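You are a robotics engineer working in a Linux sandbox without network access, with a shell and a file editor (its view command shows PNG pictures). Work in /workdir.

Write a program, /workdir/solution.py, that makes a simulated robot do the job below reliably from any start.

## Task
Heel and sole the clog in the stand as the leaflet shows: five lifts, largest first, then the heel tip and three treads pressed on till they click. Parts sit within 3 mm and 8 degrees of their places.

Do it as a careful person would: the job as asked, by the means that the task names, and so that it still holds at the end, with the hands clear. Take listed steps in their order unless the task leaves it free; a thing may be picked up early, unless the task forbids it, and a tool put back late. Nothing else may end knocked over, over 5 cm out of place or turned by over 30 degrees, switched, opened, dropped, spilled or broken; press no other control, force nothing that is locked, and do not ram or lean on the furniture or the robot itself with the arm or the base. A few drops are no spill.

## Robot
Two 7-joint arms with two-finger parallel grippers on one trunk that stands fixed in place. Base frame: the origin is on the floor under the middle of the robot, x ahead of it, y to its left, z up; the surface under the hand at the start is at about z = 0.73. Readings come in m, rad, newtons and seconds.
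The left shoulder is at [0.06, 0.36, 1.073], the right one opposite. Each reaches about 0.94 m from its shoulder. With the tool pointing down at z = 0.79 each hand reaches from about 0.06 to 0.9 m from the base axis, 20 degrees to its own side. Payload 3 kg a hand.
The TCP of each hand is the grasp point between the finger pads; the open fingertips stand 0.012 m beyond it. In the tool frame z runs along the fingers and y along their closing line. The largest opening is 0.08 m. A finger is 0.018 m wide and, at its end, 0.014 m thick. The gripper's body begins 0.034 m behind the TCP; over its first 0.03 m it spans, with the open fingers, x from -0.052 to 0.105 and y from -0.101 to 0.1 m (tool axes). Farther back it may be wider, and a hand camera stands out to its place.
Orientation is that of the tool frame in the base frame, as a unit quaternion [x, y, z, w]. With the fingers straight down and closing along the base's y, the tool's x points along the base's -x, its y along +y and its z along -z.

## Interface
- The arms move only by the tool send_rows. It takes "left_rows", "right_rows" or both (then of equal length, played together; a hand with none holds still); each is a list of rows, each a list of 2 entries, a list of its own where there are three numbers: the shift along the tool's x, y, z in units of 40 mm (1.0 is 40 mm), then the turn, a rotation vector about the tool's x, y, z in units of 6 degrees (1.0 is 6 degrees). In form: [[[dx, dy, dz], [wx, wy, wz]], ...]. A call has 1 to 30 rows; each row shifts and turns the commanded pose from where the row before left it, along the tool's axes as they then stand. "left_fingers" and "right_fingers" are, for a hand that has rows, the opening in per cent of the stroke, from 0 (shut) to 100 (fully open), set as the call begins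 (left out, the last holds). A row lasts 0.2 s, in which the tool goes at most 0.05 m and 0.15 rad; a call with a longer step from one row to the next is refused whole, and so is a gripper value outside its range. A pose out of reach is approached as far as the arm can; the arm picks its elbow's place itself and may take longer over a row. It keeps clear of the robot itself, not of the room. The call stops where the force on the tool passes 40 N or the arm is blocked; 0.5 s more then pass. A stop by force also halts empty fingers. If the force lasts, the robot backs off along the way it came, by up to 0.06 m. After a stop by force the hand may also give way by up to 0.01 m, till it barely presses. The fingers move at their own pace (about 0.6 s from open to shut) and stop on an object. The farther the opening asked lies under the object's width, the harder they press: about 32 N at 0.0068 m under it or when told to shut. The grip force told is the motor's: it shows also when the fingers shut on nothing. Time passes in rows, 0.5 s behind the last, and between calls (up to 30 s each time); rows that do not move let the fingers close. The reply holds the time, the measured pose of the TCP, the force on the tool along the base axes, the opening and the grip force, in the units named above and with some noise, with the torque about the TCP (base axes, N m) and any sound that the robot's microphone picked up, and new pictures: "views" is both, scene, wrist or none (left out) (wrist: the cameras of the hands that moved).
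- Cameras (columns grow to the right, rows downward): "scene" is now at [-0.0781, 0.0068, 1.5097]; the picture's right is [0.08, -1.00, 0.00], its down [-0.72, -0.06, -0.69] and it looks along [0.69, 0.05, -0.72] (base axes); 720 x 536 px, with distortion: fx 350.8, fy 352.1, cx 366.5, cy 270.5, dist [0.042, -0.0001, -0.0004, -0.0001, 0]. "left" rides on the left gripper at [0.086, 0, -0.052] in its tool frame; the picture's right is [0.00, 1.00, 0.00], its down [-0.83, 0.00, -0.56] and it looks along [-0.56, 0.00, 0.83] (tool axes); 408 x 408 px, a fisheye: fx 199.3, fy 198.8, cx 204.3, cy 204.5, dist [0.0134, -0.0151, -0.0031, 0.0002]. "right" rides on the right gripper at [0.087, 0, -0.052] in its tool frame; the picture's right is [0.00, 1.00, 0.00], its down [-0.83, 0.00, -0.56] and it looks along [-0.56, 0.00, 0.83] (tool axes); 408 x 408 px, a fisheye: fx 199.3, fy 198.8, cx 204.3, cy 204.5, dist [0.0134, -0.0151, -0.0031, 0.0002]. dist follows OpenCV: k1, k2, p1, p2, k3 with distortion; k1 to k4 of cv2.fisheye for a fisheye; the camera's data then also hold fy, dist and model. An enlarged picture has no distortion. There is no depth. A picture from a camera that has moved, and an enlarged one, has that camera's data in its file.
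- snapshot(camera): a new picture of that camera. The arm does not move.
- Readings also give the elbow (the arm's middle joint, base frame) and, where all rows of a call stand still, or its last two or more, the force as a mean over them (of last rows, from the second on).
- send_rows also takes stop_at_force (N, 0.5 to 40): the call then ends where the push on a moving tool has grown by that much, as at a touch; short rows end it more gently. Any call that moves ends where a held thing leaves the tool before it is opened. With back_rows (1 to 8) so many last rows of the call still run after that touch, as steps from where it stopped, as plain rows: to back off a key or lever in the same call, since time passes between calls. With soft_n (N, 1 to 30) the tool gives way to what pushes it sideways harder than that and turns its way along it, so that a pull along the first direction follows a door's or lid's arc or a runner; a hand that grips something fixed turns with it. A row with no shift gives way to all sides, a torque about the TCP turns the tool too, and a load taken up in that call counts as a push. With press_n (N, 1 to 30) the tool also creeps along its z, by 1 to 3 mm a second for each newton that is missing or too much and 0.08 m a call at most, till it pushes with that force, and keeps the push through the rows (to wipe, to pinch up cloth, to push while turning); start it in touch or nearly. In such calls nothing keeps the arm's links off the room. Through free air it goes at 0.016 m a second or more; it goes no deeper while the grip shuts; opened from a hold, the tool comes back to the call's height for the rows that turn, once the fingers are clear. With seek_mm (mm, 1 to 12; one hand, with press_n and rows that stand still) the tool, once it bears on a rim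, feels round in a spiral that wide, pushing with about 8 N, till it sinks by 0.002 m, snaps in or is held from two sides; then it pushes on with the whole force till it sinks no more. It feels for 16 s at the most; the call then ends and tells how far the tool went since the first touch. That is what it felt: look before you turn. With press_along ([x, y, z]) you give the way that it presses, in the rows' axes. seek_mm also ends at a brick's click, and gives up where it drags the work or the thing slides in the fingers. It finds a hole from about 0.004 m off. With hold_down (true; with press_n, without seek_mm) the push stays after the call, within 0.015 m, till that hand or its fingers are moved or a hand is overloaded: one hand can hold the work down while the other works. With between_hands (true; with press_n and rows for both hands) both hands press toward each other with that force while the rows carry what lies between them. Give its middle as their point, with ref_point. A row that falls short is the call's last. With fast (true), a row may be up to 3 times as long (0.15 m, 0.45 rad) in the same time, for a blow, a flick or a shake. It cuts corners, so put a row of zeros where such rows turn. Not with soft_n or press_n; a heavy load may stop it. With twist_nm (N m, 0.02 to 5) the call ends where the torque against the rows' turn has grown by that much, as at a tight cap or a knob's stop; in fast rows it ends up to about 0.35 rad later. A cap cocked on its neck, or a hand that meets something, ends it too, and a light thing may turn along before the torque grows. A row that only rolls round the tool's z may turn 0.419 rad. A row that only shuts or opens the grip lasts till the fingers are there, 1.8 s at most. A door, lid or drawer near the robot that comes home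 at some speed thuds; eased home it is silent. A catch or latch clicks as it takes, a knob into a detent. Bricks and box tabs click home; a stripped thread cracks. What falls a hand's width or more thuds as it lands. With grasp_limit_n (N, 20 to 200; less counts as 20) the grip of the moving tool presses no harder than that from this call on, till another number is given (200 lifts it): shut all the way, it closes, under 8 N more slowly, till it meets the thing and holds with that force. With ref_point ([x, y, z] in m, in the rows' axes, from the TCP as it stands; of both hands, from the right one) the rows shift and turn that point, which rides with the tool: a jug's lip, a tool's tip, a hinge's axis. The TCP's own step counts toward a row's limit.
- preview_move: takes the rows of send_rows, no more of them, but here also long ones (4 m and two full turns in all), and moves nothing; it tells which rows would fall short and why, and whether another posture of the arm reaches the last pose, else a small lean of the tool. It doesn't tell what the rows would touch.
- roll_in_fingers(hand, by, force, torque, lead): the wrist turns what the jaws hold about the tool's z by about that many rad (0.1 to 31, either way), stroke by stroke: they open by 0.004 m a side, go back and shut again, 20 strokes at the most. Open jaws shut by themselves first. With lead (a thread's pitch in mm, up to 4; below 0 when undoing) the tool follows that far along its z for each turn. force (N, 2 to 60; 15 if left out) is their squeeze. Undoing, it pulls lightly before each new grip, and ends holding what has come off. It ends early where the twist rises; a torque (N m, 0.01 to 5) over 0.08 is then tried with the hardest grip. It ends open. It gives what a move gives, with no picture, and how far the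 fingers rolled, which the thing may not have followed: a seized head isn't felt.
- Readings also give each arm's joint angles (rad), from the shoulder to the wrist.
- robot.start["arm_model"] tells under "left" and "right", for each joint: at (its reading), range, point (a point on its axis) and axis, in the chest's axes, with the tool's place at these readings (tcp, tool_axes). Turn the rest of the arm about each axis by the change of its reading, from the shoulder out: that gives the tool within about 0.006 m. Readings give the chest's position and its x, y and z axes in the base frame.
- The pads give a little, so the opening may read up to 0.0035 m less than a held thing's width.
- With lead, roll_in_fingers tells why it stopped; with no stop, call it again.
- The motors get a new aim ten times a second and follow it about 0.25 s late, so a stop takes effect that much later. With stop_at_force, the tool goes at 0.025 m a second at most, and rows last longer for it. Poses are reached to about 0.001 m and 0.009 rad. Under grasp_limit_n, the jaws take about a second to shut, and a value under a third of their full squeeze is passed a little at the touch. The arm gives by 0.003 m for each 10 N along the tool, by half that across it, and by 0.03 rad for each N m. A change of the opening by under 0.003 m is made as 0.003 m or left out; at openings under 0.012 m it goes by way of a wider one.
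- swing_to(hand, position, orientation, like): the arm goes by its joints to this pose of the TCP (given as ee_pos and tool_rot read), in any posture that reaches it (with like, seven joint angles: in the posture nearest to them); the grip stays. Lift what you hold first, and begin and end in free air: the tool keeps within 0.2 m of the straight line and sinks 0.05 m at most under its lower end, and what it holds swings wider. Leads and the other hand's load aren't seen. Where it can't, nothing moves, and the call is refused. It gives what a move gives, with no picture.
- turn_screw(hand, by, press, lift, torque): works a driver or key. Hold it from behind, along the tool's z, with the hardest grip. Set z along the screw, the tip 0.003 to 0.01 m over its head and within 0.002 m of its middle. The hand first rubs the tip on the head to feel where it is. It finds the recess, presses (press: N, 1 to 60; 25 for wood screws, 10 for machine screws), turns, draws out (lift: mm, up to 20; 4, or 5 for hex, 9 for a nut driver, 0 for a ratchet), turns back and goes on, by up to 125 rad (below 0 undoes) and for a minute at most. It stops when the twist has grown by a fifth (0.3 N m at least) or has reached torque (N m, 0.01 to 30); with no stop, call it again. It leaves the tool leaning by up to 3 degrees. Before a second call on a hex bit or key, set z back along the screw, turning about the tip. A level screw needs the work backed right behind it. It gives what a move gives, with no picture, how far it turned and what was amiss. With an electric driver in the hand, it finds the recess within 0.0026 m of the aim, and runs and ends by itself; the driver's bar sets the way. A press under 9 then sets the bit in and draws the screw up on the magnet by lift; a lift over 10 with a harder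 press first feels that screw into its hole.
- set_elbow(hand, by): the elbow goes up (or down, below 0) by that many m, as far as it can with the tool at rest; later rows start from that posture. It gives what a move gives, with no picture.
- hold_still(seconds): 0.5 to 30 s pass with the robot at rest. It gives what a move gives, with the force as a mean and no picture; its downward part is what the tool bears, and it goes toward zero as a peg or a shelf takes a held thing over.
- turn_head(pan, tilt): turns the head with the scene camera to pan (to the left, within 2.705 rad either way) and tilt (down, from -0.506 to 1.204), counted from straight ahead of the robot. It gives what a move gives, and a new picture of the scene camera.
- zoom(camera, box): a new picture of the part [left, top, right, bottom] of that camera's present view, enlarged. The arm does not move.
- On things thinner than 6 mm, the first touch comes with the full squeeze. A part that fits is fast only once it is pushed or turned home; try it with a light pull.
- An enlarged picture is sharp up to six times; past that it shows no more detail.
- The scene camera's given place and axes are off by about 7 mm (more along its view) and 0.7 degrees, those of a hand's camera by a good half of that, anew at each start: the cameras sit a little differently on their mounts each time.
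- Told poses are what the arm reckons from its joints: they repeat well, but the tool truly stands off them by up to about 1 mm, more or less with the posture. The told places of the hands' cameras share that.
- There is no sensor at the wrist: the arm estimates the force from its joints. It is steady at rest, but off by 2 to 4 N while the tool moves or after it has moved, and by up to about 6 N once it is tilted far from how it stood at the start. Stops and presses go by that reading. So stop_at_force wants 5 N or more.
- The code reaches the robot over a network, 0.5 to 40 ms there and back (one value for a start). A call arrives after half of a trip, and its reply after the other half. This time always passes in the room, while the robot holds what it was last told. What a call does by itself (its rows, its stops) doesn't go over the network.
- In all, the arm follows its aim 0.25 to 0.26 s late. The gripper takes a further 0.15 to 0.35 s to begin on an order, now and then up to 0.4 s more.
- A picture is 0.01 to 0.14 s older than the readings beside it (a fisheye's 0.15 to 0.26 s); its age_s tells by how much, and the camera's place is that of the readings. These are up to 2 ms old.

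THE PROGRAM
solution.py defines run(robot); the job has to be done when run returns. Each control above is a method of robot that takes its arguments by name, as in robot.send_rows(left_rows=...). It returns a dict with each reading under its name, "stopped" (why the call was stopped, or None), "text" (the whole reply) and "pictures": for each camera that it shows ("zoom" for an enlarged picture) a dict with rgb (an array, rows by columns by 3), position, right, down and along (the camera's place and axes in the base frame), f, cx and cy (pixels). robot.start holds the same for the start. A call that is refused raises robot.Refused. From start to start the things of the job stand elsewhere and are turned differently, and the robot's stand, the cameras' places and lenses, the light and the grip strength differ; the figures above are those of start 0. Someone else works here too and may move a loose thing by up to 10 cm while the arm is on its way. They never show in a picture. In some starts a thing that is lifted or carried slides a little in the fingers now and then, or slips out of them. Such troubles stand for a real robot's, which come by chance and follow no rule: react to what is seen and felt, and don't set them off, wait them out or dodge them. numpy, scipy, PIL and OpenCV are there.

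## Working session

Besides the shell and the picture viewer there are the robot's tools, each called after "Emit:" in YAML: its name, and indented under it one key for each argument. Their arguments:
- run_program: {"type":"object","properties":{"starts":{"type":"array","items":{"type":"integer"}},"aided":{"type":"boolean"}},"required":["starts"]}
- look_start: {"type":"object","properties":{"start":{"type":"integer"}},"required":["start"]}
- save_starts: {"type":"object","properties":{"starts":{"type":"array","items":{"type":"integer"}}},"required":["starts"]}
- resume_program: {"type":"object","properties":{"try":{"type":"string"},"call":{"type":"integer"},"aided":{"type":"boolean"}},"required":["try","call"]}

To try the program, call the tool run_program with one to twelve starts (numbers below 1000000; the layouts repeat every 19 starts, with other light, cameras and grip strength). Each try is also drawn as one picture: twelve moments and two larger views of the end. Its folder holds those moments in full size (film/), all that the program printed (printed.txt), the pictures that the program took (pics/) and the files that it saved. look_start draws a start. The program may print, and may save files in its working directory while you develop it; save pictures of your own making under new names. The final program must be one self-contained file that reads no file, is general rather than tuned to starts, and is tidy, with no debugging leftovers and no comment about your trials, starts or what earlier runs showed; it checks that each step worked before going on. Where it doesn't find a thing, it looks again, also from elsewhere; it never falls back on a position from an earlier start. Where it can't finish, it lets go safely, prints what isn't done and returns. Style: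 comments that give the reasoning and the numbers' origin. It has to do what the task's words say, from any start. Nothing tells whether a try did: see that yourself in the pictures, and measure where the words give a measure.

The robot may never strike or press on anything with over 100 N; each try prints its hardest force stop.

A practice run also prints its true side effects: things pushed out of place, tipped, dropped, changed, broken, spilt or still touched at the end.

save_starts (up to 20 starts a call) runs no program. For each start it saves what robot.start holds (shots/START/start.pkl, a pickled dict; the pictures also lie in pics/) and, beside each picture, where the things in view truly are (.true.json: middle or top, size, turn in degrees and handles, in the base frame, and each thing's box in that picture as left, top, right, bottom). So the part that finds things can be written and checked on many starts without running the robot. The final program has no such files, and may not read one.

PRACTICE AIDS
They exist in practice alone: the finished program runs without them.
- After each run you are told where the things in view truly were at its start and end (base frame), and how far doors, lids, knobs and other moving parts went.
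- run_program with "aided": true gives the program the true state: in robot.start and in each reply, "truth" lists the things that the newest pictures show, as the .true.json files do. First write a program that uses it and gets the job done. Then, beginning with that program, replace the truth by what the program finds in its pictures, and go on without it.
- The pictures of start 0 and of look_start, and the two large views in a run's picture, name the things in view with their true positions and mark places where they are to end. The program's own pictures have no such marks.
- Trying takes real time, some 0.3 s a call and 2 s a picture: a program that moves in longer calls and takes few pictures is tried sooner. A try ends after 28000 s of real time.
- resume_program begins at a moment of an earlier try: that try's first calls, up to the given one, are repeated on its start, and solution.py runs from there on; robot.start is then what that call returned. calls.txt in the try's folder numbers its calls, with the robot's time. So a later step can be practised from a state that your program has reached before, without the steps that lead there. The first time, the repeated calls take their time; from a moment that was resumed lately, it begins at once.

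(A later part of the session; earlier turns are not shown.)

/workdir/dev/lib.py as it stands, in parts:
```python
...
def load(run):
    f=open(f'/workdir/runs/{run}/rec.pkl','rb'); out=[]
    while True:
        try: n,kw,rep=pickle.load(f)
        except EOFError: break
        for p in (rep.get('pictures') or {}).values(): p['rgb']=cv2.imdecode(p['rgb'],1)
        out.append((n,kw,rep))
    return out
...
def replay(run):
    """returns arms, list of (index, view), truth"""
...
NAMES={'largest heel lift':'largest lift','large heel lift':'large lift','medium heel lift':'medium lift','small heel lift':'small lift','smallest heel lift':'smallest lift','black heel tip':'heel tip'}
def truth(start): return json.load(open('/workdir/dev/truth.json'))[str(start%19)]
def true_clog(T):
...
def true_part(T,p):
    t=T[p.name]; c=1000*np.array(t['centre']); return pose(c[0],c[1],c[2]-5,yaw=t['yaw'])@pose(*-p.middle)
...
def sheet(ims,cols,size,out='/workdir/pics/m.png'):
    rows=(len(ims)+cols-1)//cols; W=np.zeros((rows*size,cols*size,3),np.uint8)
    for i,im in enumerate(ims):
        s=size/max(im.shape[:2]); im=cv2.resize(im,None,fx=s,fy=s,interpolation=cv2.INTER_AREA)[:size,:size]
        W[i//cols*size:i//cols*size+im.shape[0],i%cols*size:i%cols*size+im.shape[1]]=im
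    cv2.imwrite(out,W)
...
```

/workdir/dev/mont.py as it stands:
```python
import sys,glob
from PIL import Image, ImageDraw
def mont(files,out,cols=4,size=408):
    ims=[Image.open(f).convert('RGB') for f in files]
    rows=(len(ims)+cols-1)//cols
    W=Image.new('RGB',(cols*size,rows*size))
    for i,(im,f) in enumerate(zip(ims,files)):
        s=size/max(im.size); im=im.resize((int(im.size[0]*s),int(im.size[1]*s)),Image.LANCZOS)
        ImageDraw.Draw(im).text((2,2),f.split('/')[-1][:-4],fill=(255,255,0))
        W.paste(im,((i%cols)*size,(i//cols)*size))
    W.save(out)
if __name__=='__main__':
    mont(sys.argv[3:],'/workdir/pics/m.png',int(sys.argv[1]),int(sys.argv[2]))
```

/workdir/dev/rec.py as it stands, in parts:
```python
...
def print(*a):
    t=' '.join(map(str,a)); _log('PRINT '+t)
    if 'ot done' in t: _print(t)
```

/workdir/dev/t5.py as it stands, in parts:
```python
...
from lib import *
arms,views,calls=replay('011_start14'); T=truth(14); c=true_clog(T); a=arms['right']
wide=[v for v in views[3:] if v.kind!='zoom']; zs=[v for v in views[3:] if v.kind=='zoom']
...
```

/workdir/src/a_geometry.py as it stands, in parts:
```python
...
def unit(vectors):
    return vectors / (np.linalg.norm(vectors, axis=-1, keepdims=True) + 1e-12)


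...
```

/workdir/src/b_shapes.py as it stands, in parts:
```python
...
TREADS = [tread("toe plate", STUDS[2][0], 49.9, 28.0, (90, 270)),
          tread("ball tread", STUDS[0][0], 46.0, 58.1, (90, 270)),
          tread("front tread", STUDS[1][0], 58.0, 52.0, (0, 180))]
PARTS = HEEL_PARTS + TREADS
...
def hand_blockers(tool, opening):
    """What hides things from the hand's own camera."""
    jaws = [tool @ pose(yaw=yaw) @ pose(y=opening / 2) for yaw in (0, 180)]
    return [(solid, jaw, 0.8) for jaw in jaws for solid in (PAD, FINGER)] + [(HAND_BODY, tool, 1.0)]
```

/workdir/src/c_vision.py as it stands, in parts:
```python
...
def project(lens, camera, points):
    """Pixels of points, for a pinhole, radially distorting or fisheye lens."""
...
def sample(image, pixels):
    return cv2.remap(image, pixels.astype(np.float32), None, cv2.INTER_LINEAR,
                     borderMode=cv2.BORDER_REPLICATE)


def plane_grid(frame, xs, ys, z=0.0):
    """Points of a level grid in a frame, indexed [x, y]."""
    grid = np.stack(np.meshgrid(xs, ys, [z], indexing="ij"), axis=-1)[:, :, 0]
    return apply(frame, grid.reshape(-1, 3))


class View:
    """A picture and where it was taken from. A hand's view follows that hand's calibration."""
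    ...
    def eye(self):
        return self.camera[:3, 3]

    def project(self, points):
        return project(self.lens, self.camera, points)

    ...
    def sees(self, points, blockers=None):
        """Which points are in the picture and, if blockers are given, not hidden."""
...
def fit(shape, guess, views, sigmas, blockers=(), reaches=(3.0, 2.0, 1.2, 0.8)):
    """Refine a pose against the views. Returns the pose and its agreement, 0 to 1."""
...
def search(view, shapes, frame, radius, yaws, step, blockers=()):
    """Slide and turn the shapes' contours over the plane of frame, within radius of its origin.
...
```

Emit:
run_program:
  starts: [0,1,2,3,4,5]
  aided: true

```text
start 0: the program ran to its end; ended at 527 s after 255 calls; force stops 0; side effects: clog tread3 is still touched; picture: runs/016_start0/film.png
truly, at the start (base frame, m): largest heel lift middle [0.71, 0.223, 0.741], turned -82.0 degrees; large heel lift middle [0.543, 0.323, 0.74], turned 98.0 degrees; medium heel lift middle [0.611, 0.227, 0.741], turned -51.0 degrees; small heel lift middle [0.733, 0.031, 0.741], turned -156.0 degrees; smallest heel lift middle [0.741, 0.381, 0.741], turned -8.0 degrees; black heel tip middle [0.783, 0.25, 0.741], turned -10.0 degrees; ball tread middle [0.529, -0.12, 0.738], turned 88.0 degrees; front tread middle [0.665, -0.302, 0.741], turned -161.0 degrees; toe plate middle [0.657, -0.158, 0.741], turned 101.0 degrees; unfinished wooden clog middle [0.625, 0.03, 0.792], turned -90.0 degrees; iron shoe stand middle [0.625, 0.03, 0.774], turned -90.0 degrees; finished wooden clog middle [0.752, -0.195, 0.778], turned -90.0 degrees; teal work mat middle [0.68, 0.03, 0.733], turned -90.0 degrees
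truly, at the end (base frame, m): largest heel lift middle [0.625, 0.12, 0.781], turned -90.0 degrees; large heel lift middle [0.625, 0.118, 0.791], turned -90.0 degrees; medium heel lift middle [0.625, 0.117, 0.801], turned -90.0 degrees; small heel lift middle [0.625, 0.116, 0.811], turned -90.0 degrees; smallest heel lift middle [0.625, 0.115, 0.821], turned -89.0 degrees; black heel tip middle [0.625, 0.114, 0.832], turned -90.0 degrees; ball tread middle [0.529, -0.12, 0.738], turned 88.0 degrees; front tread middle [0.665, -0.302, 0.741], turned -161.0 degrees; toe plate middle [0.581, -0.066, 0.88], turned -92.0 degrees; unfinished wooden clog middle [0.625, 0.029, 0.792], turned -90.0 degrees; iron shoe stand middle [0.625, 0.03, 0.774], turned -90.0 degrees; teal work mat middle [0.68, 0.03, 0.733], turned -90.0 degrees; finished wooden clog middle [0.752, -0.195, 0.778], turned -90.0 degrees; clog leaflet middle [0.96, 0.01, 0.863], turned -93.0 degrees
Not done: the toe plate could not be put on

start 1: the program ran to its end; ended at 832 s after 384 calls; force stops 0; side effects: none; picture: runs/016_start1/film.png
truly, at the start (base frame, m): largest heel lift middle [0.768, -0.061, 0.741], turned -97.0 degrees; large heel lift middle [0.844, 0.181, 0.741], turned -163.0 degrees; medium heel lift middle [0.661, 0.057, 0.741], turned -174.0 degrees; small heel lift middle [0.846, -0.083, 0.741], turned -94.0 degrees; smallest heel lift middle [0.63, 0.2, 0.741], turned 40.0 degrees; black heel tip middle [0.793, -0.166, 0.741], turned 70.0 degrees; ball tread middle [0.537, -0.363, 0.735], turned -131.0 degrees; front tread middle [0.651, -0.488, 0.74], turned -130.0 degrees; toe plate middle [0.678, -0.361, 0.741], turned -174.0 degrees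; unfinished wooden clog middle [0.675, -0.12, 0.792], turned -90.0 degrees; finished wooden clog middle [0.802, -0.345, 0.778], turned -90.0 degrees
truly, at the end (base frame, m): largest heel lift middle [0.675, -0.028, 0.781], turned -90.0 degrees; large heel lift middle [0.675, -0.029, 0.791], turned -90.0 degrees; medium heel lift middle [0.675, -0.03, 0.801], turned -90.0 degrees; small heel lift middle [0.676, -0.032, 0.811], turned -90.0 degrees; smallest heel lift middle [0.676, -0.033, 0.821], turned -90.0 degrees; black heel tip middle [0.675, -0.034, 0.832], turned -90.0 degrees; ball tread middle [0.537, -0.363, 0.735], turned -131.0 degrees; front tread middle [0.651, -0.488, 0.74], turned -130.0 degrees; toe plate middle [0.51, -0.112, 0.735], turned -174.0 degrees; unfinished wooden clog middle [0.675, -0.119, 0.792], turned -90.0 degrees; iron shoe stand middle [0.675, -0.12, 0.774], turned -90.0 degrees; teal work mat middle [0.73, -0.12, 0.733], turned -90.0 degrees; finished wooden clog middle [0.802, -0.345, 0.778], turned -90.0 degrees
Not done: the toe plate could not be put on

start 2: the program ran to its end; ended at 851 s after 377 calls; force stops 0; side effects: none; picture: runs/016_start2/film.png
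truly, at the start (base frame, m): largest heel lift middle [0.71, 0.073, 0.741], turned -82.0 degrees; large heel lift middle [0.572, 0.253, 0.739], turned 3.0 degrees; medium heel lift middle [0.62, 0.071, 0.741], turned -85.0 degrees; small heel lift middle [0.736, -0.07, 0.741], turned 7.0 degrees; smallest heel lift middle [0.539, 0.116, 0.739], turned 131.0 degrees; black heel tip middle [0.779, -0.182, 0.741], turned -114.0 degrees; ball tread middle [0.645, -0.499, 0.739], turned 135.0 degrees; front tread middle [0.472, -0.414, 0.735], turned -165.0 degrees; toe plate middle [0.561, -0.43, 0.741], turned -141.0 degrees; unfinished wooden clog middle [0.625, -0.12, 0.792], turned -90.0 degrees; iron shoe stand middle [0.625, -0.12, 0.774], turned -90.0 degrees; clog leaflet middle [0.925, -0.074, 0.863], turned -90.0 degrees; finished wooden clog middle [0.752, -0.345, 0.778], turned -90.0 degrees; green shorts middle [0.796, 0.413, 0.763], its own corners (two of the hem, then the upper outer ends) [[0.75, 0.423, 0.731], [0.759, 0.294, 0.731], [0.863, 0.295, 0.736], [0.889, 0.443, 0.732]], the middle of its top edge [0.816, 0.337, 0.731], 18% lying open; teal work mat middle [0.68, -0.12, 0.733], turned -90.0 degrees
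truly, at the end (base frame, m): largest heel lift middle [0.625, -0.029, 0.781], turned -90.0 degrees; large heel lift middle [0.625, -0.03, 0.791], turned -90.0 degrees; medium heel lift middle [0.625, -0.031, 0.801], turned -90.0 degrees; small heel lift middle [0.625, -0.032, 0.811], turned -90.0 degrees; smallest heel lift middle [0.626, -0.033, 0.821], turned -90.0 degrees; black heel tip middle [0.625, -0.034, 0.832], turned -90.0 degrees; ball tread middle [0.645, -0.499, 0.739], turned 135.0 degrees; front tread middle [0.472, -0.414, 0.735], turned -165.0 degrees; toe plate middle [0.456, -0.139, 0.735], turned -143.0 degrees; unfinished wooden clog middle [0.625, -0.119, 0.792], turned -90.0 degrees; iron shoe stand middle [0.625, -0.12, 0.774], turned -90.0 degrees; teal work mat middle [0.68, -0.12, 0.733], turned -90.0 degrees; finished wooden clog middle [0.752, -0.345, 0.778], turned -90.0 degrees
Not done: the toe plate could not be put on

start 3: the program ran to its end; ended at 950 s after 380 calls; force stops 0; side effects: clog tread3 is still touched; picture: runs/016_start3/film.png
truly, at the start (base frame, m): largest heel lift middle [0.774, 0.149, 0.741], turned -96.0 degrees; large heel lift middle [0.843, 0.348, 0.741], turned -54.0 degrees; medium heel lift middle [0.62, 0.319, 0.741], turned -55.0 degrees; small heel lift middle [0.784, -0.008, 0.741], turned 43.0 degrees; smallest heel lift middle [0.714, 0.295, 0.741], turned 176.0 degrees; black heel tip middle [0.84, 0.123, 0.741], turned 91.0 degrees; ball tread middle [0.468, -0.097, 0.735], turned -127.0 degrees; front tread middle [0.551, -0.354, 0.735], turned -2.0 degrees; toe plate middle [0.689, -0.269, 0.741], turned -39.0 degrees; unfinished wooden clog middle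 [0.675, 0.03, 0.792], turned -90.0 degrees; iron shoe stand middle [0.675, 0.03, 0.774], turned -90.0 degrees; finished wooden clog middle [0.802, -0.195, 0.778], turned -90.0 degrees
truly, at the end (base frame, m): largest heel lift middle [0.676, 0.12, 0.781], turned -90.0 degrees; large heel lift middle [0.676, 0.119, 0.791], turned -90.0 degrees; medium heel lift middle [0.676, 0.117, 0.801], turned -90.0 degrees; small heel lift middle [0.676, 0.117, 0.811], turned -90.0 degrees; smallest heel lift middle [0.676, 0.116, 0.821], turned -90.0 degrees; black heel tip middle [0.676, 0.115, 0.832], turned -90.0 degrees; ball tread middle [0.468, -0.097, 0.735], turned -127.0 degrees; front tread middle [0.551, -0.354, 0.735], turned -2.0 degrees; toe plate middle [0.675, -0.067, 0.879], turned -90.0 degrees; unfinished wooden clog middle [0.676, 0.029, 0.792], turned -90.0 degrees; iron shoe stand middle [0.675, 0.03, 0.774], turned -90.0 degrees; teal work mat middle [0.73, 0.03, 0.733], turned -90.0 degrees; finished wooden clog middle [0.802, -0.195, 0.778], turned -90.0 degrees; clog leaflet middle [0.991, -0.039, 0.863], turned -89.0 degrees
Not done: the toe plate could not be put on

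start 4: the program ran to its end; ended at 565 s after 267 calls; force stops 0; side effects: clog tread3 is still touched; picture: runs/016_start4/film.png
truly, at the start (base frame, m): largest heel lift middle [0.66, 0.173, 0.741], turned -82.0 degrees; large heel lift middle [0.498, 0.291, 0.741], turned 122.0 degrees; medium heel lift middle [0.51, 0.201, 0.741], turned 67.0 degrees; small heel lift middle [0.734, 0.138, 0.741], turned 169.0 degrees; smallest heel lift middle [0.76, 0.269, 0.741], turned -3.0 degrees; black heel tip middle [0.716, -0.064, 0.741], turned -12.0 degrees; ball tread middle [0.541, -0.298, 0.741], turned 95.0 degrees; front tread middle [0.549, -0.458, 0.735], turned 62.0 degrees; toe plate middle [0.51, -0.204, 0.741], turned 117.0 degrees; unfinished wooden clog middle [0.575, -0.02, 0.792], turned -90.0 degrees; finished wooden clog middle [0.702, -0.245, 0.778], turned -90.0 degrees; iron shoe stand middle [0.575, -0.02, 0.774], turned -90.0 degrees; teal work mat middle [0.63, -0.02, 0.733], turned -90.0 degrees; green shorts middle [0.746, 0.513, 0.763], its own corners (two of the hem, then the upper outer ends) [[0.7, 0.523, 0.731], [0.709, 0.394, 0.731], [0.813, 0.395, 0.736], [0.839, 0.543, 0.732]], the middle of its top edge [0.766, 0.437, 0.731], 18% lying open; clog leaflet middle [0.897, -0.082, 0.863], turned -84.0 degrees
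truly, at the end (base frame, m): largest heel lift middle [0.576, 0.069, 0.781], turned -90.0 degrees; large heel lift middle [0.576, 0.069, 0.791], turned -90.0 degrees; medium heel lift middle [0.577, 0.068, 0.801], turned -91.0 degrees; small heel lift middle [0.577, 0.066, 0.811], turned -91.0 degrees; smallest heel lift middle [0.576, 0.065, 0.821], turned -90.0 degrees; black heel tip middle [0.576, 0.065, 0.832], turned -90.0 degrees; ball tread middle [0.541, -0.298, 0.741], turned 95.0 degrees; front tread middle [0.549, -0.458, 0.735], turned 62.0 degrees; toe plate middle [0.53, -0.116, 0.881], turned -90.0 degrees; unfinished wooden clog middle [0.576, -0.021, 0.792], turned -90.0 degrees; iron shoe stand middle [0.575, -0.02, 0.774], turned -90.0 degrees; teal work mat middle [0.63, -0.02, 0.733], turned -90.0 degrees; finished wooden clog middle [0.702, -0.245, 0.778], turned -90.0 degrees; clog leaflet middle [0.897, -0.082, 0.863], turned -84.0 degrees; green shorts middle [0.746, 0.513, 0.763], its own corners (two of the hem, then the upper outer ends) [[0.7, 0.523, 0.731], [0.709, 0.394, 0.731], [0.813, 0.395, 0.736], [0.839, 0.543, 0.732]], the middle of its top edge [0.766, 0.437, 0.731], 18% lying open
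Not done: the toe plate could not be put on

start 5: the program ran to its end; ended at 578 s after 276 calls; force stops 0; side effects: clog tread3 is still touched; picture: runs/016_start5/film.png
truly, at the start (base frame, m): largest heel lift middle [0.778, 0.133, 0.741], turned 124.0 degrees; large heel lift middle [0.634, 0.277, 0.741], turned -125.0 degrees; medium heel lift middle [0.62, 0.121, 0.741], turned -85.0 degrees; small heel lift middle [0.736, 0.018, 0.741], turned 119.0 degrees; smallest heel lift middle [0.791, 0.268, 0.741], turned -102.0 degrees; black heel tip middle [0.754, -0.073, 0.741], turned -23.0 degrees; ball tread middle [0.539, -0.517, 0.735], turned 92.0 degrees; front tread middle [0.664, -0.27, 0.741], turned 171.0 degrees; toe plate middle [0.584, -0.321, 0.741], turned 26.0 degrees; unfinished wooden clog middle [0.625, -0.07, 0.792], turned -90.0 degrees; iron shoe stand middle [0.625, -0.07, 0.774], turned -90.0 degrees; finished wooden clog middle [0.752, -0.295, 0.778], turned -90.0 degrees; teal work mat middle [0.68, -0.07, 0.733], turned -90.0 degrees
truly, at the end (base frame, m): largest heel lift middle [0.625, 0.02, 0.781], turned -90.0 degrees; large heel lift middle [0.625, 0.019, 0.791], turned -89.0 degrees; medium heel lift middle [0.625, 0.018, 0.801], turned -90.0 degrees; small heel lift middle [0.625, 0.017, 0.811], turned -90.0 degrees; smallest heel lift middle [0.625, 0.016, 0.821], turned -90.0 degrees; black heel tip middle [0.625, 0.015, 0.832], turned -90.0 degrees; ball tread middle [0.539, -0.517, 0.735], turned 92.0 degrees; front tread middle [0.664, -0.27, 0.741], turned 171.0 degrees; toe plate middle [0.581, -0.167, 0.882], turned -90.0 degrees; unfinished wooden clog middle [0.625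, -0.071, 0.792], turned -90.0 degrees; iron shoe stand middle [0.625, -0.07, 0.774], turned -90.0 degrees; teal work mat middle [0.68, -0.07, 0.733], turned -90.0 degrees; finished wooden clog middle [0.752, -0.295, 0.778], turned -90.0 degrees; clog leaflet middle [0.963, -0.116, 0.863], turned -89.0 degrees
Not done: the toe plate could not be put on
```

```bash
cd /workdir; for s in 0 1; do echo == $s; grep -E "tip|toe|PRINT|stopped" runs/016_start$s/log.txt | cut -c1-170 | head -48; done
```

```text
== 0
[29] inspect largest lift {'largest lift': 1.0, 'large lift': 0.52, 'smallest lift': 0.27, 'heel tip': 0.33, 'front tread': 0.32}
[54] inspect large lift {'large lift': 1.0, 'medium lift': 0.59, 'heel tip': 0.28, 'ball tread': 0.3, 'front tread': 0.34}
[108] inspect small lift {'small lift': 1.0, 'smallest lift': 0.47, 'heel tip': 0.31, 'toe plate': 0.25}
[136] inspect smallest lift {'smallest lift': 0.75, 'heel tip': 0.36}
[157] inspect smallest lift {'smallest lift': 0.66, 'heel tip': 0.44}
[182] inspect heel tip {'heel tip': 1.0, 'toe plate': 0.28}
[183] plan heel tip ('left', 'cost', 2, 'yaw', 180, 'tilt', 0, 49, 0, ([ 8.,  0., 14.]))
[187] last heel tip (([ 0.71,  1.25, -0.7 , -0.15, -0.25, -0.38]), 0.93)
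[191] shut heel tip 35.7
[194] grip heel tip (([ 2.62, -0.3 , -1.79,  0.08, -2.57,  0.82]), 0.93, 35.7)
[196] grip heel tip (([ 0.29, -0.06, -0.33, -0.09, -0.27,  0.05]), 0.99, 35.7)
[197] posts heel tip (([ 0.08,  0.08, -0.01,  0.03, -0.02,  0.03]), 0.91)
[199] grip heel tip (([-2.79,  0.23,  2.54, -0.46,  2.45, -1.06]), 0.9, 37.0)
   [203] send_rows: stopped=stopped in row 11 (left hand): the force on the tool changed by as much as was asked; the commanded pose now l heard=None
[203] touch heel tip (([ 0.01,  0.27, -2.29,  0.11,  0.09,  0.21]), False)
   [204] send_rows: stopped= heard=snap
[204] down heel tip (([-0.01,  0.86, -0.78, -0.14,  0.  ,  0.29]), True, [-2.9, 2.0, 15.8])
[208] seat heel tip (([-1.85,  0.82,  3.98, -0.73,  2.93, -0.46]), [0.56, 0.56, 0.02])
[211] inspect toe plate {'toe plate': 1.0}
[212] plan toe plate ('right', 'cost', 59, 'yaw', 50, 'tilt', 0, 52, 0, ([-2.7,  1.2, 14.1]))
[217] last toe plate (([-0.16, -1.19,  0.22, -0.06, -0.4 ,  0.1 ]), 0.98)
[221] shut toe plate 29.5
[224] grip toe plate (([  5.48,   9.85,  -0.1 ,  -0.57,   0.03, -39.55]), 0.81, 29.5)
[224] setdown toe plate (([470.,  70., 730.]), 0, 0.0)
[232] inspect toe plate {'toe plate': 0.8}
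[233] plan toe plate ('right', 'cost', 6, 'yaw', 90, 'tilt', 0, 41, 0, ([ 0.,  0., 16.]))
[237] last toe plate (([ 0.25,  0.19,  2.11,  0.38, -0.27, -0.05]), 0.91)
[241] shut toe plate 29.5
[244] grip toe plate (([ 0.42, -0.72,  1.23, -7.66,  0.67,  1.99]), 0.71, 29.5)
[247] grip toe plate (([ 7.45, -5.86, -3.36, 24.34,  0.06,  2.29]), 0.07, 29.5)
PRINT toe plate: it is not clear how it sits in the fingers
[249] grip toe plate (([ 7.43, -5.85, -3.36, 24.3 , -0.12,  2.28]), 0.06, 29.5)
PRINT toe plate: it is not clear how it sits in the fingers
[251] grip toe plate (([ 7.44, -5.79, -3.31, 24.31,  0.  ,  2.26]), 0.07, 29.5)
PRINT toe plate: it is not clear how it sits in the fingers
[253] grip toe plate (([ 7.45, -5.72, -3.22, 24.42,  0.06,  2.27]), 0.08, 29.5)
PRINT toe plate: it is not clear how it sits in the fingers
[255] grip toe plate (([ 7.46, -5.67, -3.19, 24.42,  0.15,  2.25]), 0.11, 29.5)
PRINT toe plate: it is not clear how it sits in the fingers
PRINT Not done: the toe plate could not be put on
== 1
[29] inspect largest lift {'largest lift': 1.0, 'large lift': 0.5, 'medium lift': 0.27, 'smallest lift': 0.27, 'heel tip': 0.32, 'ball tread': 0.25, 'front tread': 0.33}
PRINT largest lift: there is no room for the hand round it
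[71] inspect largest lift {'largest lift': 1.0, 'large lift': 0.55, 'medium lift': 0.28, 'small lift': 0.27, 'heel tip': 0.29, 'front tread': 0.33}
[101] inspect large lift {'large lift': 1.0, 'medium lift': 0.55, 'heel tip': 0.31, 'ball tread': 0.32, 'front tread': 0.35}
[120] inspect large lift {'large lift': 1.0, 'medium lift': 0.51, 'small lift': 0.26, 'heel tip': 0.28, 'ball tread': 0.32, 'front tread': 0.36}
[148] inspect medium lift {'medium lift': 1.0, 'small lift': 0.47, 'smallest lift': 0.27, 'heel tip': 0.3, 'ball tread': 0.31, 'front tread': 0.29}
PRINT medium lift: it has moved
[169] inspect medium lift {'medium lift': 1.0, 'small lift': 0.46, 'heel tip': 0.34, 'ball tread': 0.34, 'front tread': 0.3}
[195] inspect small lift {'small lift': 0.98, 'smallest lift': 0.5, 'heel tip': 0.32}
[215] inspect small lift {'small lift': 1.0, 'smallest lift': 0.36, 'heel tip': 0.29}
[241] inspect smallest lift {'smallest lift': 1.0, 'heel tip': 0.43, 'toe plate': 0.27}
[270] inspect heel tip {'heel tip': 1.0}
[271] plan heel tip ('right', 'cost', 59, 'yaw', -110, 'tilt', 0, 77, -8, ([ 4.4, -5. , 14. ]))
[275] last heel tip (([-0.49, -0.27, -0.47,  0.  , -0.11,  0.04]), 0.94)
[279] shut heel tip 46.800000000000004
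[282] grip heel tip (([ 1.39,  3.52, -1.1 ,  0.81, -1.64, -0.25]), 0.71, 46.8)
[282] setdown heel tip (([ 510.  , -130.  ,  730.91]), 0, 0.0)
[290] inspect heel tip {'heel tip': 1.0}
[291] plan heel tip ('right', 'cost', 4, 'yaw', 90, 'tilt', 0, 56, 0, ([ 3.5,  0. , 14. ]))
[296] last heel tip (([ 0.79,  0.01, -0.5 , -0.5 ,  0.22, -0.4 ]), 0.97)
[300] shut heel tip 42.6
[303] grip heel tip (([ 0.66, -2.19, -1.11, -1.67, -0.21,  0.18]), 0.7, 42.6)
[306] grip heel tip (([-0.02, -0.17, -0.06, -0.4 , -0.19,  0.12]), 0.91, 42.6)
[307] posts heel tip (([-1.02,  0.48, -0.01, -0.02,  0.  , -0.22]), 0.84)
[309] grip heel tip (([-0.04,  2.52,  1.78,  2.15,  0.1 , -0.26]), 0.91, 44.2)
[314] touch heel tip (([ 0.26, -0.3 , -1.32,  0.12, -0.13,  0.19]), False)
   [315] send_rows: stopped= heard=snap
[315] down heel tip (([ 0.46, -0.61, -0.32,  0.12,  0.1 ,  0.19]), True, [-7.0, -3.4, 18.1])
[319] seat heel tip (([-0.82,  0.74,  0.48, -0.12,  0.14, -0.03]), [0.96, 0.96, 0.0])
[321] inspect toe plate {'toe plate': 1.0}
[322] plan toe plate ('right', 'cost', 45, 'yaw', 25, 'tilt', 0, 57, 0, ([-2.8,  3.1, 14. ]))
[326] last toe plate (([-0.24, -0.6 , -0.23, -0.02, -0.28,  0.2 ]), 1.0)
[330] shut toe plate 47.199999999999996
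[333] grip toe plate (([ 0.16, -0.5 , -0.16, -0.04, -0.2 , -0.35]), 0.41, 47.2)
[333] setdown toe plate (([ 510.  , -110.  ,  730.91]), 0, 0.0)
[341] inspect toe plate {'toe plate': 0.96}
[342] plan toe plate ('right', 'cost', 1, 'yaw', 90, 'tilt', 0, 41, 0, ([-0. ,  0. , 14.4]))
[346] last toe plate (([ 0.5 , -0.58,  0.63,  0.2 ,  0.27, -0.26]), 0.11)
PRINT toe plate: it has moved
[350] inspect toe plate {'toe plate': 0.85}
[351] plan toe plate ('right', 'cost', 1, 'yaw', 90, 'tilt', 0, 41, 0, ([-0. ,  0. , 14.4]))
[355] last toe plate (([ 0.22, -0.38,  0.78,  0.  ,  0.13, -0.04]), 0.13)
PRINT toe plate: it has moved
[359] inspect toe plate {'toe plate': 0.91}
[360] plan toe plate ('right', 'cost', 0, 'yaw', 90, 'tilt', 0, 41, 0, ([-0., -0., 14.]))
[364] last toe plate (([ 0.47, -0.26,  0.4 ,  0.1 ,  0.09,  0.01]), 0.14)
PRINT toe plate: it has moved
[368] inspect toe plate {'toe plate': 0.84}
```

```bash
cd /workdir && for s in 2 3 4 5; do echo == $s; grep -E "(inspect|last|grip|posts|touch|down|seat|shut) toe|PRINT|LOST" runs/016_start$s/log.txt | cut -c1-150 | head -12; done; R=runs/016_start; python3 dev/mont.py 4 400 ${R}0/d208_seat.jpg ${R}0/d217_last.jpg ${R}0/d224_grip.jpg ${R}0/d237_last.jpg ${R}0/d244_grip.jpg ${R}0/d247_grip.jpg ${R}1/d333_grip.jpg ${R}1/d346_last.jpg $(ls ${R}4/d*grip.jpg | tail -1) $(ls ${R}3/d*grip.jpg | tail -1) $(ls ${R}5/d*grip.jpg | tail -1) $(ls ${R}2/d*last.jpg | tail -1)
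```

```text
== 2
PRINT medium lift: stopped in row 4 (left hand): the held thing left the tool; the commanded pose is now the measured one
PRINT medium lift: it is not in the fingers
[98] LOST  [ 450. -139.  746.]
PRINT heel tip: there is no room for the hand round it
[315] inspect toe plate {'toe plate': 1.0, 'front tread': 0.31}
[320] last toe plate (([-0.31, -0.2 ,  0.24,  0.22, -0.28,  0.01]), 0.82)
[324] shut toe plate 29.5
[327] grip toe plate (([-1.08, -8.41, -1.44, 12.01,  6.03, -2.39]), 0.4, 29.5)
[327] setdown toe plate (([ 450.  , -130.  ,  730.61]), 0, (3.6987835171112238))
[334] inspect toe plate {'toe plate': 0.97}
[339] last toe plate (([-0.1 , -0.13,  0.57,  0.59, -0.38,  0.17]), 0.37)
PRINT toe plate: it has moved
== 3
PRINT largest lift: stopped in row 5 (left hand): the held thing left the tool; the commanded pose is now the measured one
PRINT largest lift: it is not in the fingers
[44] LOST  [512.  30. 744.]
PRINT largest lift: stopped in row 6 (left hand): the held thing left the tool; the commanded pose is now the measured one
PRINT largest lift: it is not in the fingers
[98] LOST  [511.  30. 745.]
PRINT largest lift: there is no room for the hand round it
[338] inspect toe plate {'toe plate': 1.0}
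[343] last toe plate (([ 0.35,  0.7 , -0.03,  0.06,  0.28, -0.07]), 0.42)
[347] shut toe plate 29.4
[350] grip toe plate (([ 0.74,  1.66,  2.52, 12.68,  0.08, -3.76]), 0.29, 29.4)
PRINT toe plate: it is not clear how it sits in the fingers
== 4
[236] inspect toe plate {'toe plate': 0.99, 'ball tread': 0.29, 'front tread': 0.26}
[241] last toe plate (([-0.43, -1.14,  0.78,  0.1 , -0.32,  0.1 ]), 0.38)
PRINT toe plate: it has moved
[245] inspect toe plate {'toe plate': 0.99, 'ball tread': 0.29, 'front tread': 0.27}
[250] last toe plate (([-0.39, -1.66,  0.73,  0.11, -0.35,  0.09]), 0.5)
[254] shut toe plate 29.7
[257] grip toe plate (([-0.19,  0.48,  0.35,  0.15, -0.18,  0.55]), 0.53, 29.7)
[259] grip toe plate (([  1.78, -11.05,  -2.87,  11.72,   4.78,  -2.56]), 0.4, 29.7)
PRINT toe plate: it is not clear how it sits in the fingers
[261] grip toe plate (([  1.82, -10.32,  -2.88,  10.45,   4.42,  -2.34]), 0.38, 29.7)
PRINT toe plate: it is not clear how it sits in the fingers
[263] grip toe plate (([  1.85, -10.02,  -2.71,  10.55,   4.57,  -2.34]), 0.39, 29.7)
== 5
[250] inspect toe plate {'toe plate': 1.0}
[256] last toe plate (([ 0.87, -1.16, -0.17, -0.27, -0.31, -0.  ]), 1.0)
[260] shut toe plate 29.4
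[263] grip toe plate (([-0.04, -0.12, -1.31, -6.93, -2.69, -0.18]), 0.47, 29.4)
[266] grip toe plate (([ 2.11, -6.48, -1.98, 11.23,  4.66, -0.75]), 0.12, 29.4)
PRINT toe plate: it is not clear how it sits in the fingers
[268] grip toe plate (([ 2.07, -6.97, -2.27, 11.25,  4.46, -0.82]), 0.15, 29.4)
PRINT toe plate: it is not clear how it sits in the fingers
[270] grip toe plate (([ 2.13, -6.41, -1.9 , 11.39,  4.75, -0.77]), 0.13, 29.4)
PRINT toe plate: it is not clear how it sits in the fingers
[272] grip toe plate (([ 2.13, -6.49, -2.01, 11.21,  4.55, -0.75]), 0.16, 29.4)
PRINT toe plate: it is not clear how it sits in the fingers
```

View /workdir/pics/m.png

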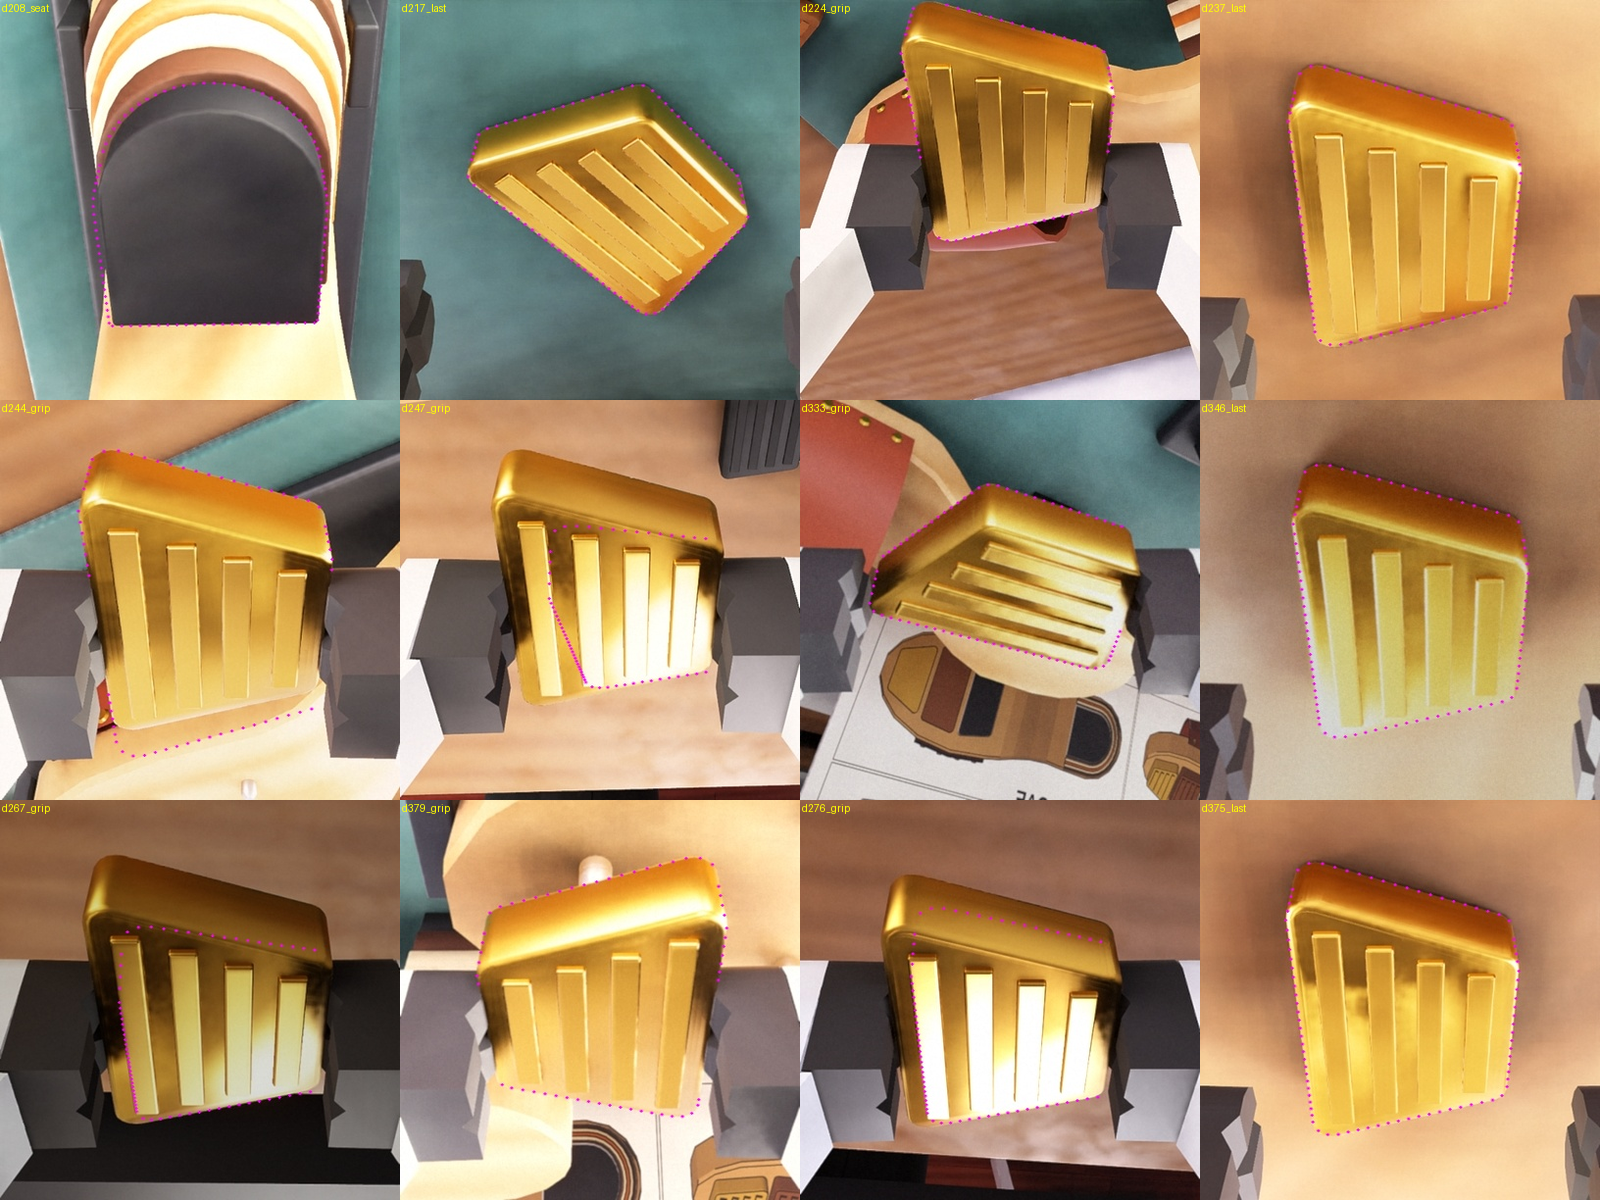

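```bash
cd /workdir && sed -n 1,40p runs/016_start3/log.txt | cut -c1-150; echo; grep -n -A12 "left the tool" runs/016_start2/log.txt | cut -c1-150 | head -20; grep -h -E "plan|shut|grip|setdown" runs/016_start*/log.txt | grep -B3 setdown | grep -v -E "setdown|--" | cut -c1-130
```

```text
[29] inspect largest lift {'largest lift': 1.0, 'large lift': 0.51, 'small lift': 0.29, 'smallest lift': 0.26, 'heel tip': 0.32, 'front tread': 0.32}
[30] plan largest lift ('left', 'cost', 5, 'yaw', 90, 'tilt', 0, 66, 0, ([-1.5, -0. , 14.3]))
[34] last largest lift (([-0.12,  0.63,  0.85, -0.39,  0.28, -0.04]), 0.98)
[38] shut largest lift 54.199999999999996
   [39] send_rows: stopped=stopped in row 5 (left hand): the held thing left the tool; the commanded pose is now the measured one heard=None
PRINT largest lift: stopped in row 5 (left hand): the held thing left the tool; the commanded pose is now the measured one
[40] setdown largest lift (([510.  ,  30.  , 729.99]), 0, 0.0)
PRINT largest lift: it is not in the fingers
[44] LOST  [512.  30. 744.]
[57] inspect largest lift {'largest lift': 0.3}
[83] inspect largest lift {'largest lift': 1.0, 'large lift': 0.59, 'small lift': 0.3, 'smallest lift': 0.26, 'heel tip': 0.31, 'front tread': 0.33}
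[84] plan largest lift ('left', 'cost', 6, 'yaw', 90, 'tilt', 0, 66, 0, ([-1.5, -0. , 14.5]))
[88] last largest lift (([-0.02,  1.11,  0.75, -0.44,  0.28, -0.05]), 0.98)
[92] shut largest lift 54.199999999999996
   [94] send_rows: stopped=stopped in row 6 (left hand): the held thing left the tool; the commanded pose is now the measured one heard=thud
PRINT largest lift: stopped in row 6 (left hand): the held thing left the tool; the commanded pose is now the measured one
[94] setdown largest lift (([510.  ,  30.  , 730.51]), 0, 0.0)
PRINT largest lift: it is not in the fingers
[98] LOST  [511.  30. 745.]
[111] inspect largest lift {'largest lift': 0.51, 'large lift': 0.46, 'medium lift': 0.43, 'small lift': 0.4, 'smallest lift': 0.36, 'heel tip': 0.44,
PRINT largest lift: there is no room for the hand round it
[121] inspect largest lift {'largest lift': 0.49, 'large lift': 0.44, 'medium lift': 0.42, 'small lift': 0.39, 'smallest lift': 0.36, 'heel tip': 0.43
[154] inspect largest lift {'largest lift': 1.0, 'large lift': 0.51, 'small lift': 0.3, 'smallest lift': 0.27, 'heel tip': 0.33, 'ball tread': 0.26, '
[155] plan largest lift ('left', 'cost', 5, 'yaw', 90, 'tilt', 0, 66, 0, ([-1.5, -0. , 14.3]))
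[159] last largest lift (([-0.24,  1.04,  0.43, -0.38,  0.27, -0.03]), 0.98)
[163] shut largest lift 54.199999999999996
[166] grip largest lift (([ 0.68,  0.26,  0.64,  0.29, -0.2 , -0.04]), 0.97, 54.2)
[168] grip largest lift (([-0.01,  0.05,  0.03, -0.11, -0.04, -0.02]), 0.9, 54.2)
[169] posts largest lift (([ 0.4 , -0.18, -0.33, -0.15, -0.07, -0.05]), 0.89)
[171] grip largest lift (([-0.02,  0.02, -0.  ,  0.16,  0.01,  0.04]), 0.96, 54.2)
[176] down largest lift (([  0.32,  -0.4 , -13.23,  -0.06,  -0.25,   0.14]), False, [-1.3, -0.1, 0.2])
[179] seat largest lift (([-0.14, -0.55,  0.29,  0.28, -0.38,  0.  ]), [0.89, 0.89, 0.02])
[181] inspect large lift {'large lift': 1.0, 'medium lift': 0.54, 'small lift': 0.31, 'heel tip': 0.27, 'ball tread': 0.3, 'front tread': 0.34}
[182] plan large lift ('left', 'cost', 24, 'yaw', 180, 'tilt', 0, 61, 0, ([ 8.,  0., 14.]))
[186] last large lift (([-0.09,  1.42, -0.07,  0.14,  0.03, -0.03]), 1.0)
[190] shut large lift 53.199999999999996
[193] grip large lift (([-0.27,  0.46,  0.76,  0.26, -0.18,  0.06]), 0.99, 53.2)
[195] grip large lift (([ 0.02,  0.01, -0.02,  0.01, -0.04, -0.15]), 0.83, 53.2)
[196] posts large lift (([-0.09,  0.47, -0.32,  0.01, -0.12,  0.39]), 0.88)
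[198] grip large lift (([-0.01,  0.  , -0.02, -0.02, -0.  ,  0.07]), 0.94, 53.2)

25:   [93] send_rows: stopped=stopped in row 4 (left hand): the held thing left the tool; the commanded pose is now the measured one heard=None
26:PRINT medium lift: stopped in row 4 (left hand): the held thing left the tool; the commanded pose is now the measured one
27-[94] setdown medium lift (([ 450.  , -130.  ,  730.62]), 0, 0.0)
28-PRINT medium lift: it is not in the fingers
29-[98] LOST  [ 450. -139.  746.]
30-[109] inspect medium lift {'medium lift': 0.32, 'small lift': 0.28, 'toe plate': 0.29, 'ball tread': 0.39, 'front tread': 0.35}
31-[136] inspect medium lift {'medium lift': 1.0, 'small lift': 0.5, 'heel tip': 0.3, 'ball tread': 0.29, 'front tread': 0.3}
32-[137] plan medium lift ('left', 'cost', 2, 'yaw', 180, 'tilt', 0, 61, 0, ([ 8., -0., 14.]))
33-[141] last medium lift (([-0.21,  1.08, -0.05,  0.12,  0.08, -0.13]), 1.0)
34-[145] shut medium lift 49.0
35-[148] grip medium lift (([-0.53, -0.09,  0.01,  0.13, -0.32,  0.34]), 0.96, 49.0)
36-[150] grip medium lift (([-0.01,  0.01,  0.02,  0.1 ,  0.08,  0.11]), 0.91, 49.0)
37-[151] posts medium lift (([ 0.21, -0.06, -0.49,  0.04, -0.15,  0.23]), 0.9)
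38-[153] grip medium lift (([-0.03, -0.  ,  0.03,  0.01,  0.03,  0.04]), 0.95, 49.0)
[137] plan smallest lift ('left', 'cost', 49, 'yaw', -145, 'tilt', 0, 80, -8, ([ 6.1, -2.3, 14. ]))
[146] shut smallest lift 51.1
[149] grip smallest lift (([ 0.44, -0.51,  0.05, -0.3 ,  0.14,  3.57]), 0.69, 51.1)
[212] plan toe plate ('right', 'cost', 59, 'yaw', 50, 'tilt', 0, 52, 0, ([-2.7,  1.2, 14.1]))
[221] shut toe plate 29.5
[224] grip toe plate (([  5.48,   9.85,  -0.1 ,  -0.57,   0.03, -39.55]), 0.81, 29.5)
[102] plan large lift ('left', 'cost', 56, 'yaw', 180, 'tilt', 40, 65, 0, ([ 8., -0., 17.]))
[110] shut large lift 53.199999999999996
[113] grip large lift (([-0.03,  0.2 , -0.02,  0.13, -0.01, -0.13]), 0.99, 53.2)
[196] plan small lift ('right', 'cost', 54, 'yaw', 90, 'tilt', 20, 60, 0, ([ 1.5, -0. , 16.4]))
[204] shut small lift 48.2
[207] grip small lift (([ 0.84, -0.78,  0.05, -0.22, -0.04, -0.02]), 0.96, 48.2)
[271] plan heel tip ('right', 'cost', 59, 'yaw', -110, 'tilt', 0, 77, -8, ([ 4.4, -5. , 14. ]))
[279] shut heel tip 46.800000000000004
[282] grip heel tip (([ 1.39,  3.52, -1.1 ,  0.81, -1.64, -0.25]), 0.71, 46.8)
[322] plan toe plate ('right', 'cost', 45, 'yaw', 25, 'tilt', 0, 57, 0, ([-2.8,  3.1, 14. ]))
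[330] shut toe plate 47.199999999999996
[333] grip toe plate (([ 0.16, -0.5 , -0.16, -0.04, -0.2 , -0.35]), 0.41, 47.2)
[72] grip large lift (([-0.02,  0.03, -0.02,  0.1 ,  0.09, -0.07]), 0.74, 52.2)
[84] plan medium lift ('left', 'cost', 2, 'yaw', 180, 'tilt', 0, 61, 0, ([ 8., -0., 14.]))
[92] shut medium lift 49.0
[174] plan small lift ('left', 'cost', 44, 'yaw', 0, 'tilt', 10, 57, 0, ([ 8. ,  0. , 15.4]))
[182] shut small lift 45.0
[185] grip small lift (([ 0.22, -1.1 ,  0.32, -0.53, -0.05,  0.13]), 0.77, 45.0)
[266] plan heel tip ('right', 'cost', 57, 'yaw', -40, 'tilt', 0, 57, 0, ([ 6.9,  1.9, 14. ]))
[274] shut heel tip 46.699999999999996
[277] grip heel tip (([-1.57,  1.87, -1.49,  2.09,  0.92, -0.21]), 0.77, 46.7)
[316] plan toe plate ('right', 'cost', 2, 'yaw', 90, 'tilt', 0, 41, 0, ([-0. , -0. , 14.6]))
[324] shut toe plate 29.5
[327] grip toe plate (([-1.08, -8.41, -1.44, 12.01,  6.03, -2.39]), 0.4, 29.5)
[371] plan toe plate ('right', 'cost', 3, 'yaw', 90, 'tilt', 0, 41, 0, ([ 0. , -0. , 14.9]))
[30] plan largest lift ('left', 'cost', 5, 'yaw', 90, 'tilt', 0, 66, 0, ([-1.5, -0. , 14.3]))
[38] shut largest lift 54.199999999999996
[84] plan largest lift ('left', 'cost', 6, 'yaw', 90, 'tilt', 0, 66, 0, ([-1.5, -0. , 14.5]))
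[92] shut largest lift 54.199999999999996
[232] plan small lift ('left', 'cost', 79, 'yaw', -70, 'tilt', 10, 79, -8, ([ 4.5, -5. , 15.4]))
[240] shut small lift 49.6
[243] grip small lift (([ 0.23, -0.33,  0.38,  0.33,  0.16,  1.23]), 0.81, 49.6)
[111] plan small lift ('left', 'cost', 36, 'yaw', 0, 'tilt', 10, 57, 0, ([ 8. ,  0. , 15.4]))
[119] shut small lift 45.1
[122] grip small lift (([ 0.39, -0.15,  0.15, -0.05, -0.2 ,  0.28]), 0.58, 45.1)
[188] plan heel tip ('left', 'cost', 54, 'yaw', -130, 'tilt', 0, 62, 0, ([ 7. , -1.5, 14. ]))
[197] shut heel tip 48.099999999999994
[200] grip heel tip (([ 1.95,  2.13, -1.83,  1.41, -0.72,  0.62]), 0.9, 48.1)
[144] plan smallest lift ('left', 'cost', 36, 'yaw', 0, 'tilt', 10, 53, 0, ([ 8. ,  0. , 15.4]))
[153] shut smallest lift 41.0
[156] grip smallest lift (([ 0.81, -1.11,  0.45, -0.11, -0.47,  0.16]), 0.96, 41.0)
[202] plan heel tip ('left', 'cost', 46, 'yaw', 0, 'tilt', 20, 49, 0, ([ 8. , -0. , 16.4]))
[210] shut heel tip 35.3
[213] grip heel tip (([-2.28, -0.21, -2.57, -0.1 ,  2.86, -0.13]), 0.93, 35.3)
```

```bash
cd /workdir && cat >> dev/lib.py <<'E'
class _A: pass
BYNAME={p.name:p for p in PARTS}
def dbg(run,want=lambda d:True):
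    """debug entries with their views"""
    f=open(f'/workdir/runs/{run}/dbg.pkl','rb'); ds=[]
    while True:
        try: ds.append(pickle.load(f))
        except EOFError: break
    ds=[d for d in ds if want(d)]; need={d['n'] for d in ds}
    f=open(f'/workdir/runs/{run}/rec.pkl','rb'); i=0; pics={}
    while True:
        try: n,kw,rep=pickle.load(f)
        except EOFError: break
        if i in need:
            p=list(rep['pictures'].values())[0]; p['rgb']=cv2.imdecode(p['rgb'],1); pics[i]=(p,rep.get('truth'))
        i+=1
    for d in ds:
        p,t=pics[d['n']]; a=_A(); a.mount=d['mount']; a.told_mount=np.eye(4); a.tool=d['tool']; a.opening=d['opening']; a.side=d['side']
        v=View(p,a); v.tool=d['tool']; v.blockers=hand_blockers(v.tool,v.opening); d['view']=v; d['run']=run; d['part']=BYNAME.get(d['name'])
        d['truth']={NAMES.get(x['name'],x['name']):x for x in t or []}
    return ds
E
cat > dev/t11.py <<'E'
import sys; sys.path.insert(0,'/workdir/dev')
from lib import *
ims=[]
def rect(v,w,z=10):
    xs=np.arange(-20,20,.1); ys=np.arange(-32,32,.1)
    im=sample(np.ascontiguousarray(v.lens['rgb'][:,:,::-1]),v.project(plane_grid(w,xs,ys,z)).reshape(len(xs),len(ys),2))
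    im=cv2.normalize(im,None,0,255,cv2.NORM_MINMAX)
    for x in range(-20,21,5): cv2.line(im,(0,(x+20)*10),(12,(x+20)*10),(0,255,0))
    for y in range(-30,31,5): cv2.line(im,((y+32)*10,0),((y+32)*10,12),(0,255,0))
    return im
for run in ('016_start4','016_start5'):
    for d in dbg(run,lambda d:d['name']=='toe plate' and d['tag']=='inspect')[:1]: ims.append(rect(d['view'],d['where']))
arms,views,calls=replay('011_start14'); T=truth(14)
for p in TREADS[1:]:
    best=[]
    for v in views:
        if v.kind=='zoom' and v.sees(true_part(T,p)[None,:3,3])[0]:
            w=true_part(T,p); h=search(v,[p],w,15,range(-6,7,3),1.0)[0][2]; w,sc=fit(p,h,[v],(5,5,5,1,1,5)); best.append((sc*unit(v.eye-w[:3,3])[2],v,w))
    best.sort(key=lambda b:-b[0]); print([round(b[0],2) for b in best]); ims+=[rect(v,w) for _,v,w in best[:2]]
sheet(ims,2,640); im=cv2.imread('/workdir/pics/m.png'); cv2.imwrite('/workdir/pics/m.png',np.vstack([im[i*640:i*640+400] for i in range(len(im)//640)]))
E
python3 dev/t11.py
```

```text
[np.float64(0.89), np.float64(0.88), np.float64(0.86), np.float64(0.79), np.float64(0.71), np.float64(0.69)]
[np.float64(1.0), np.float64(0.89), np.float64(0.89), np.float64(0.88), np.float64(0.87), np.float64(0.81)]
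```

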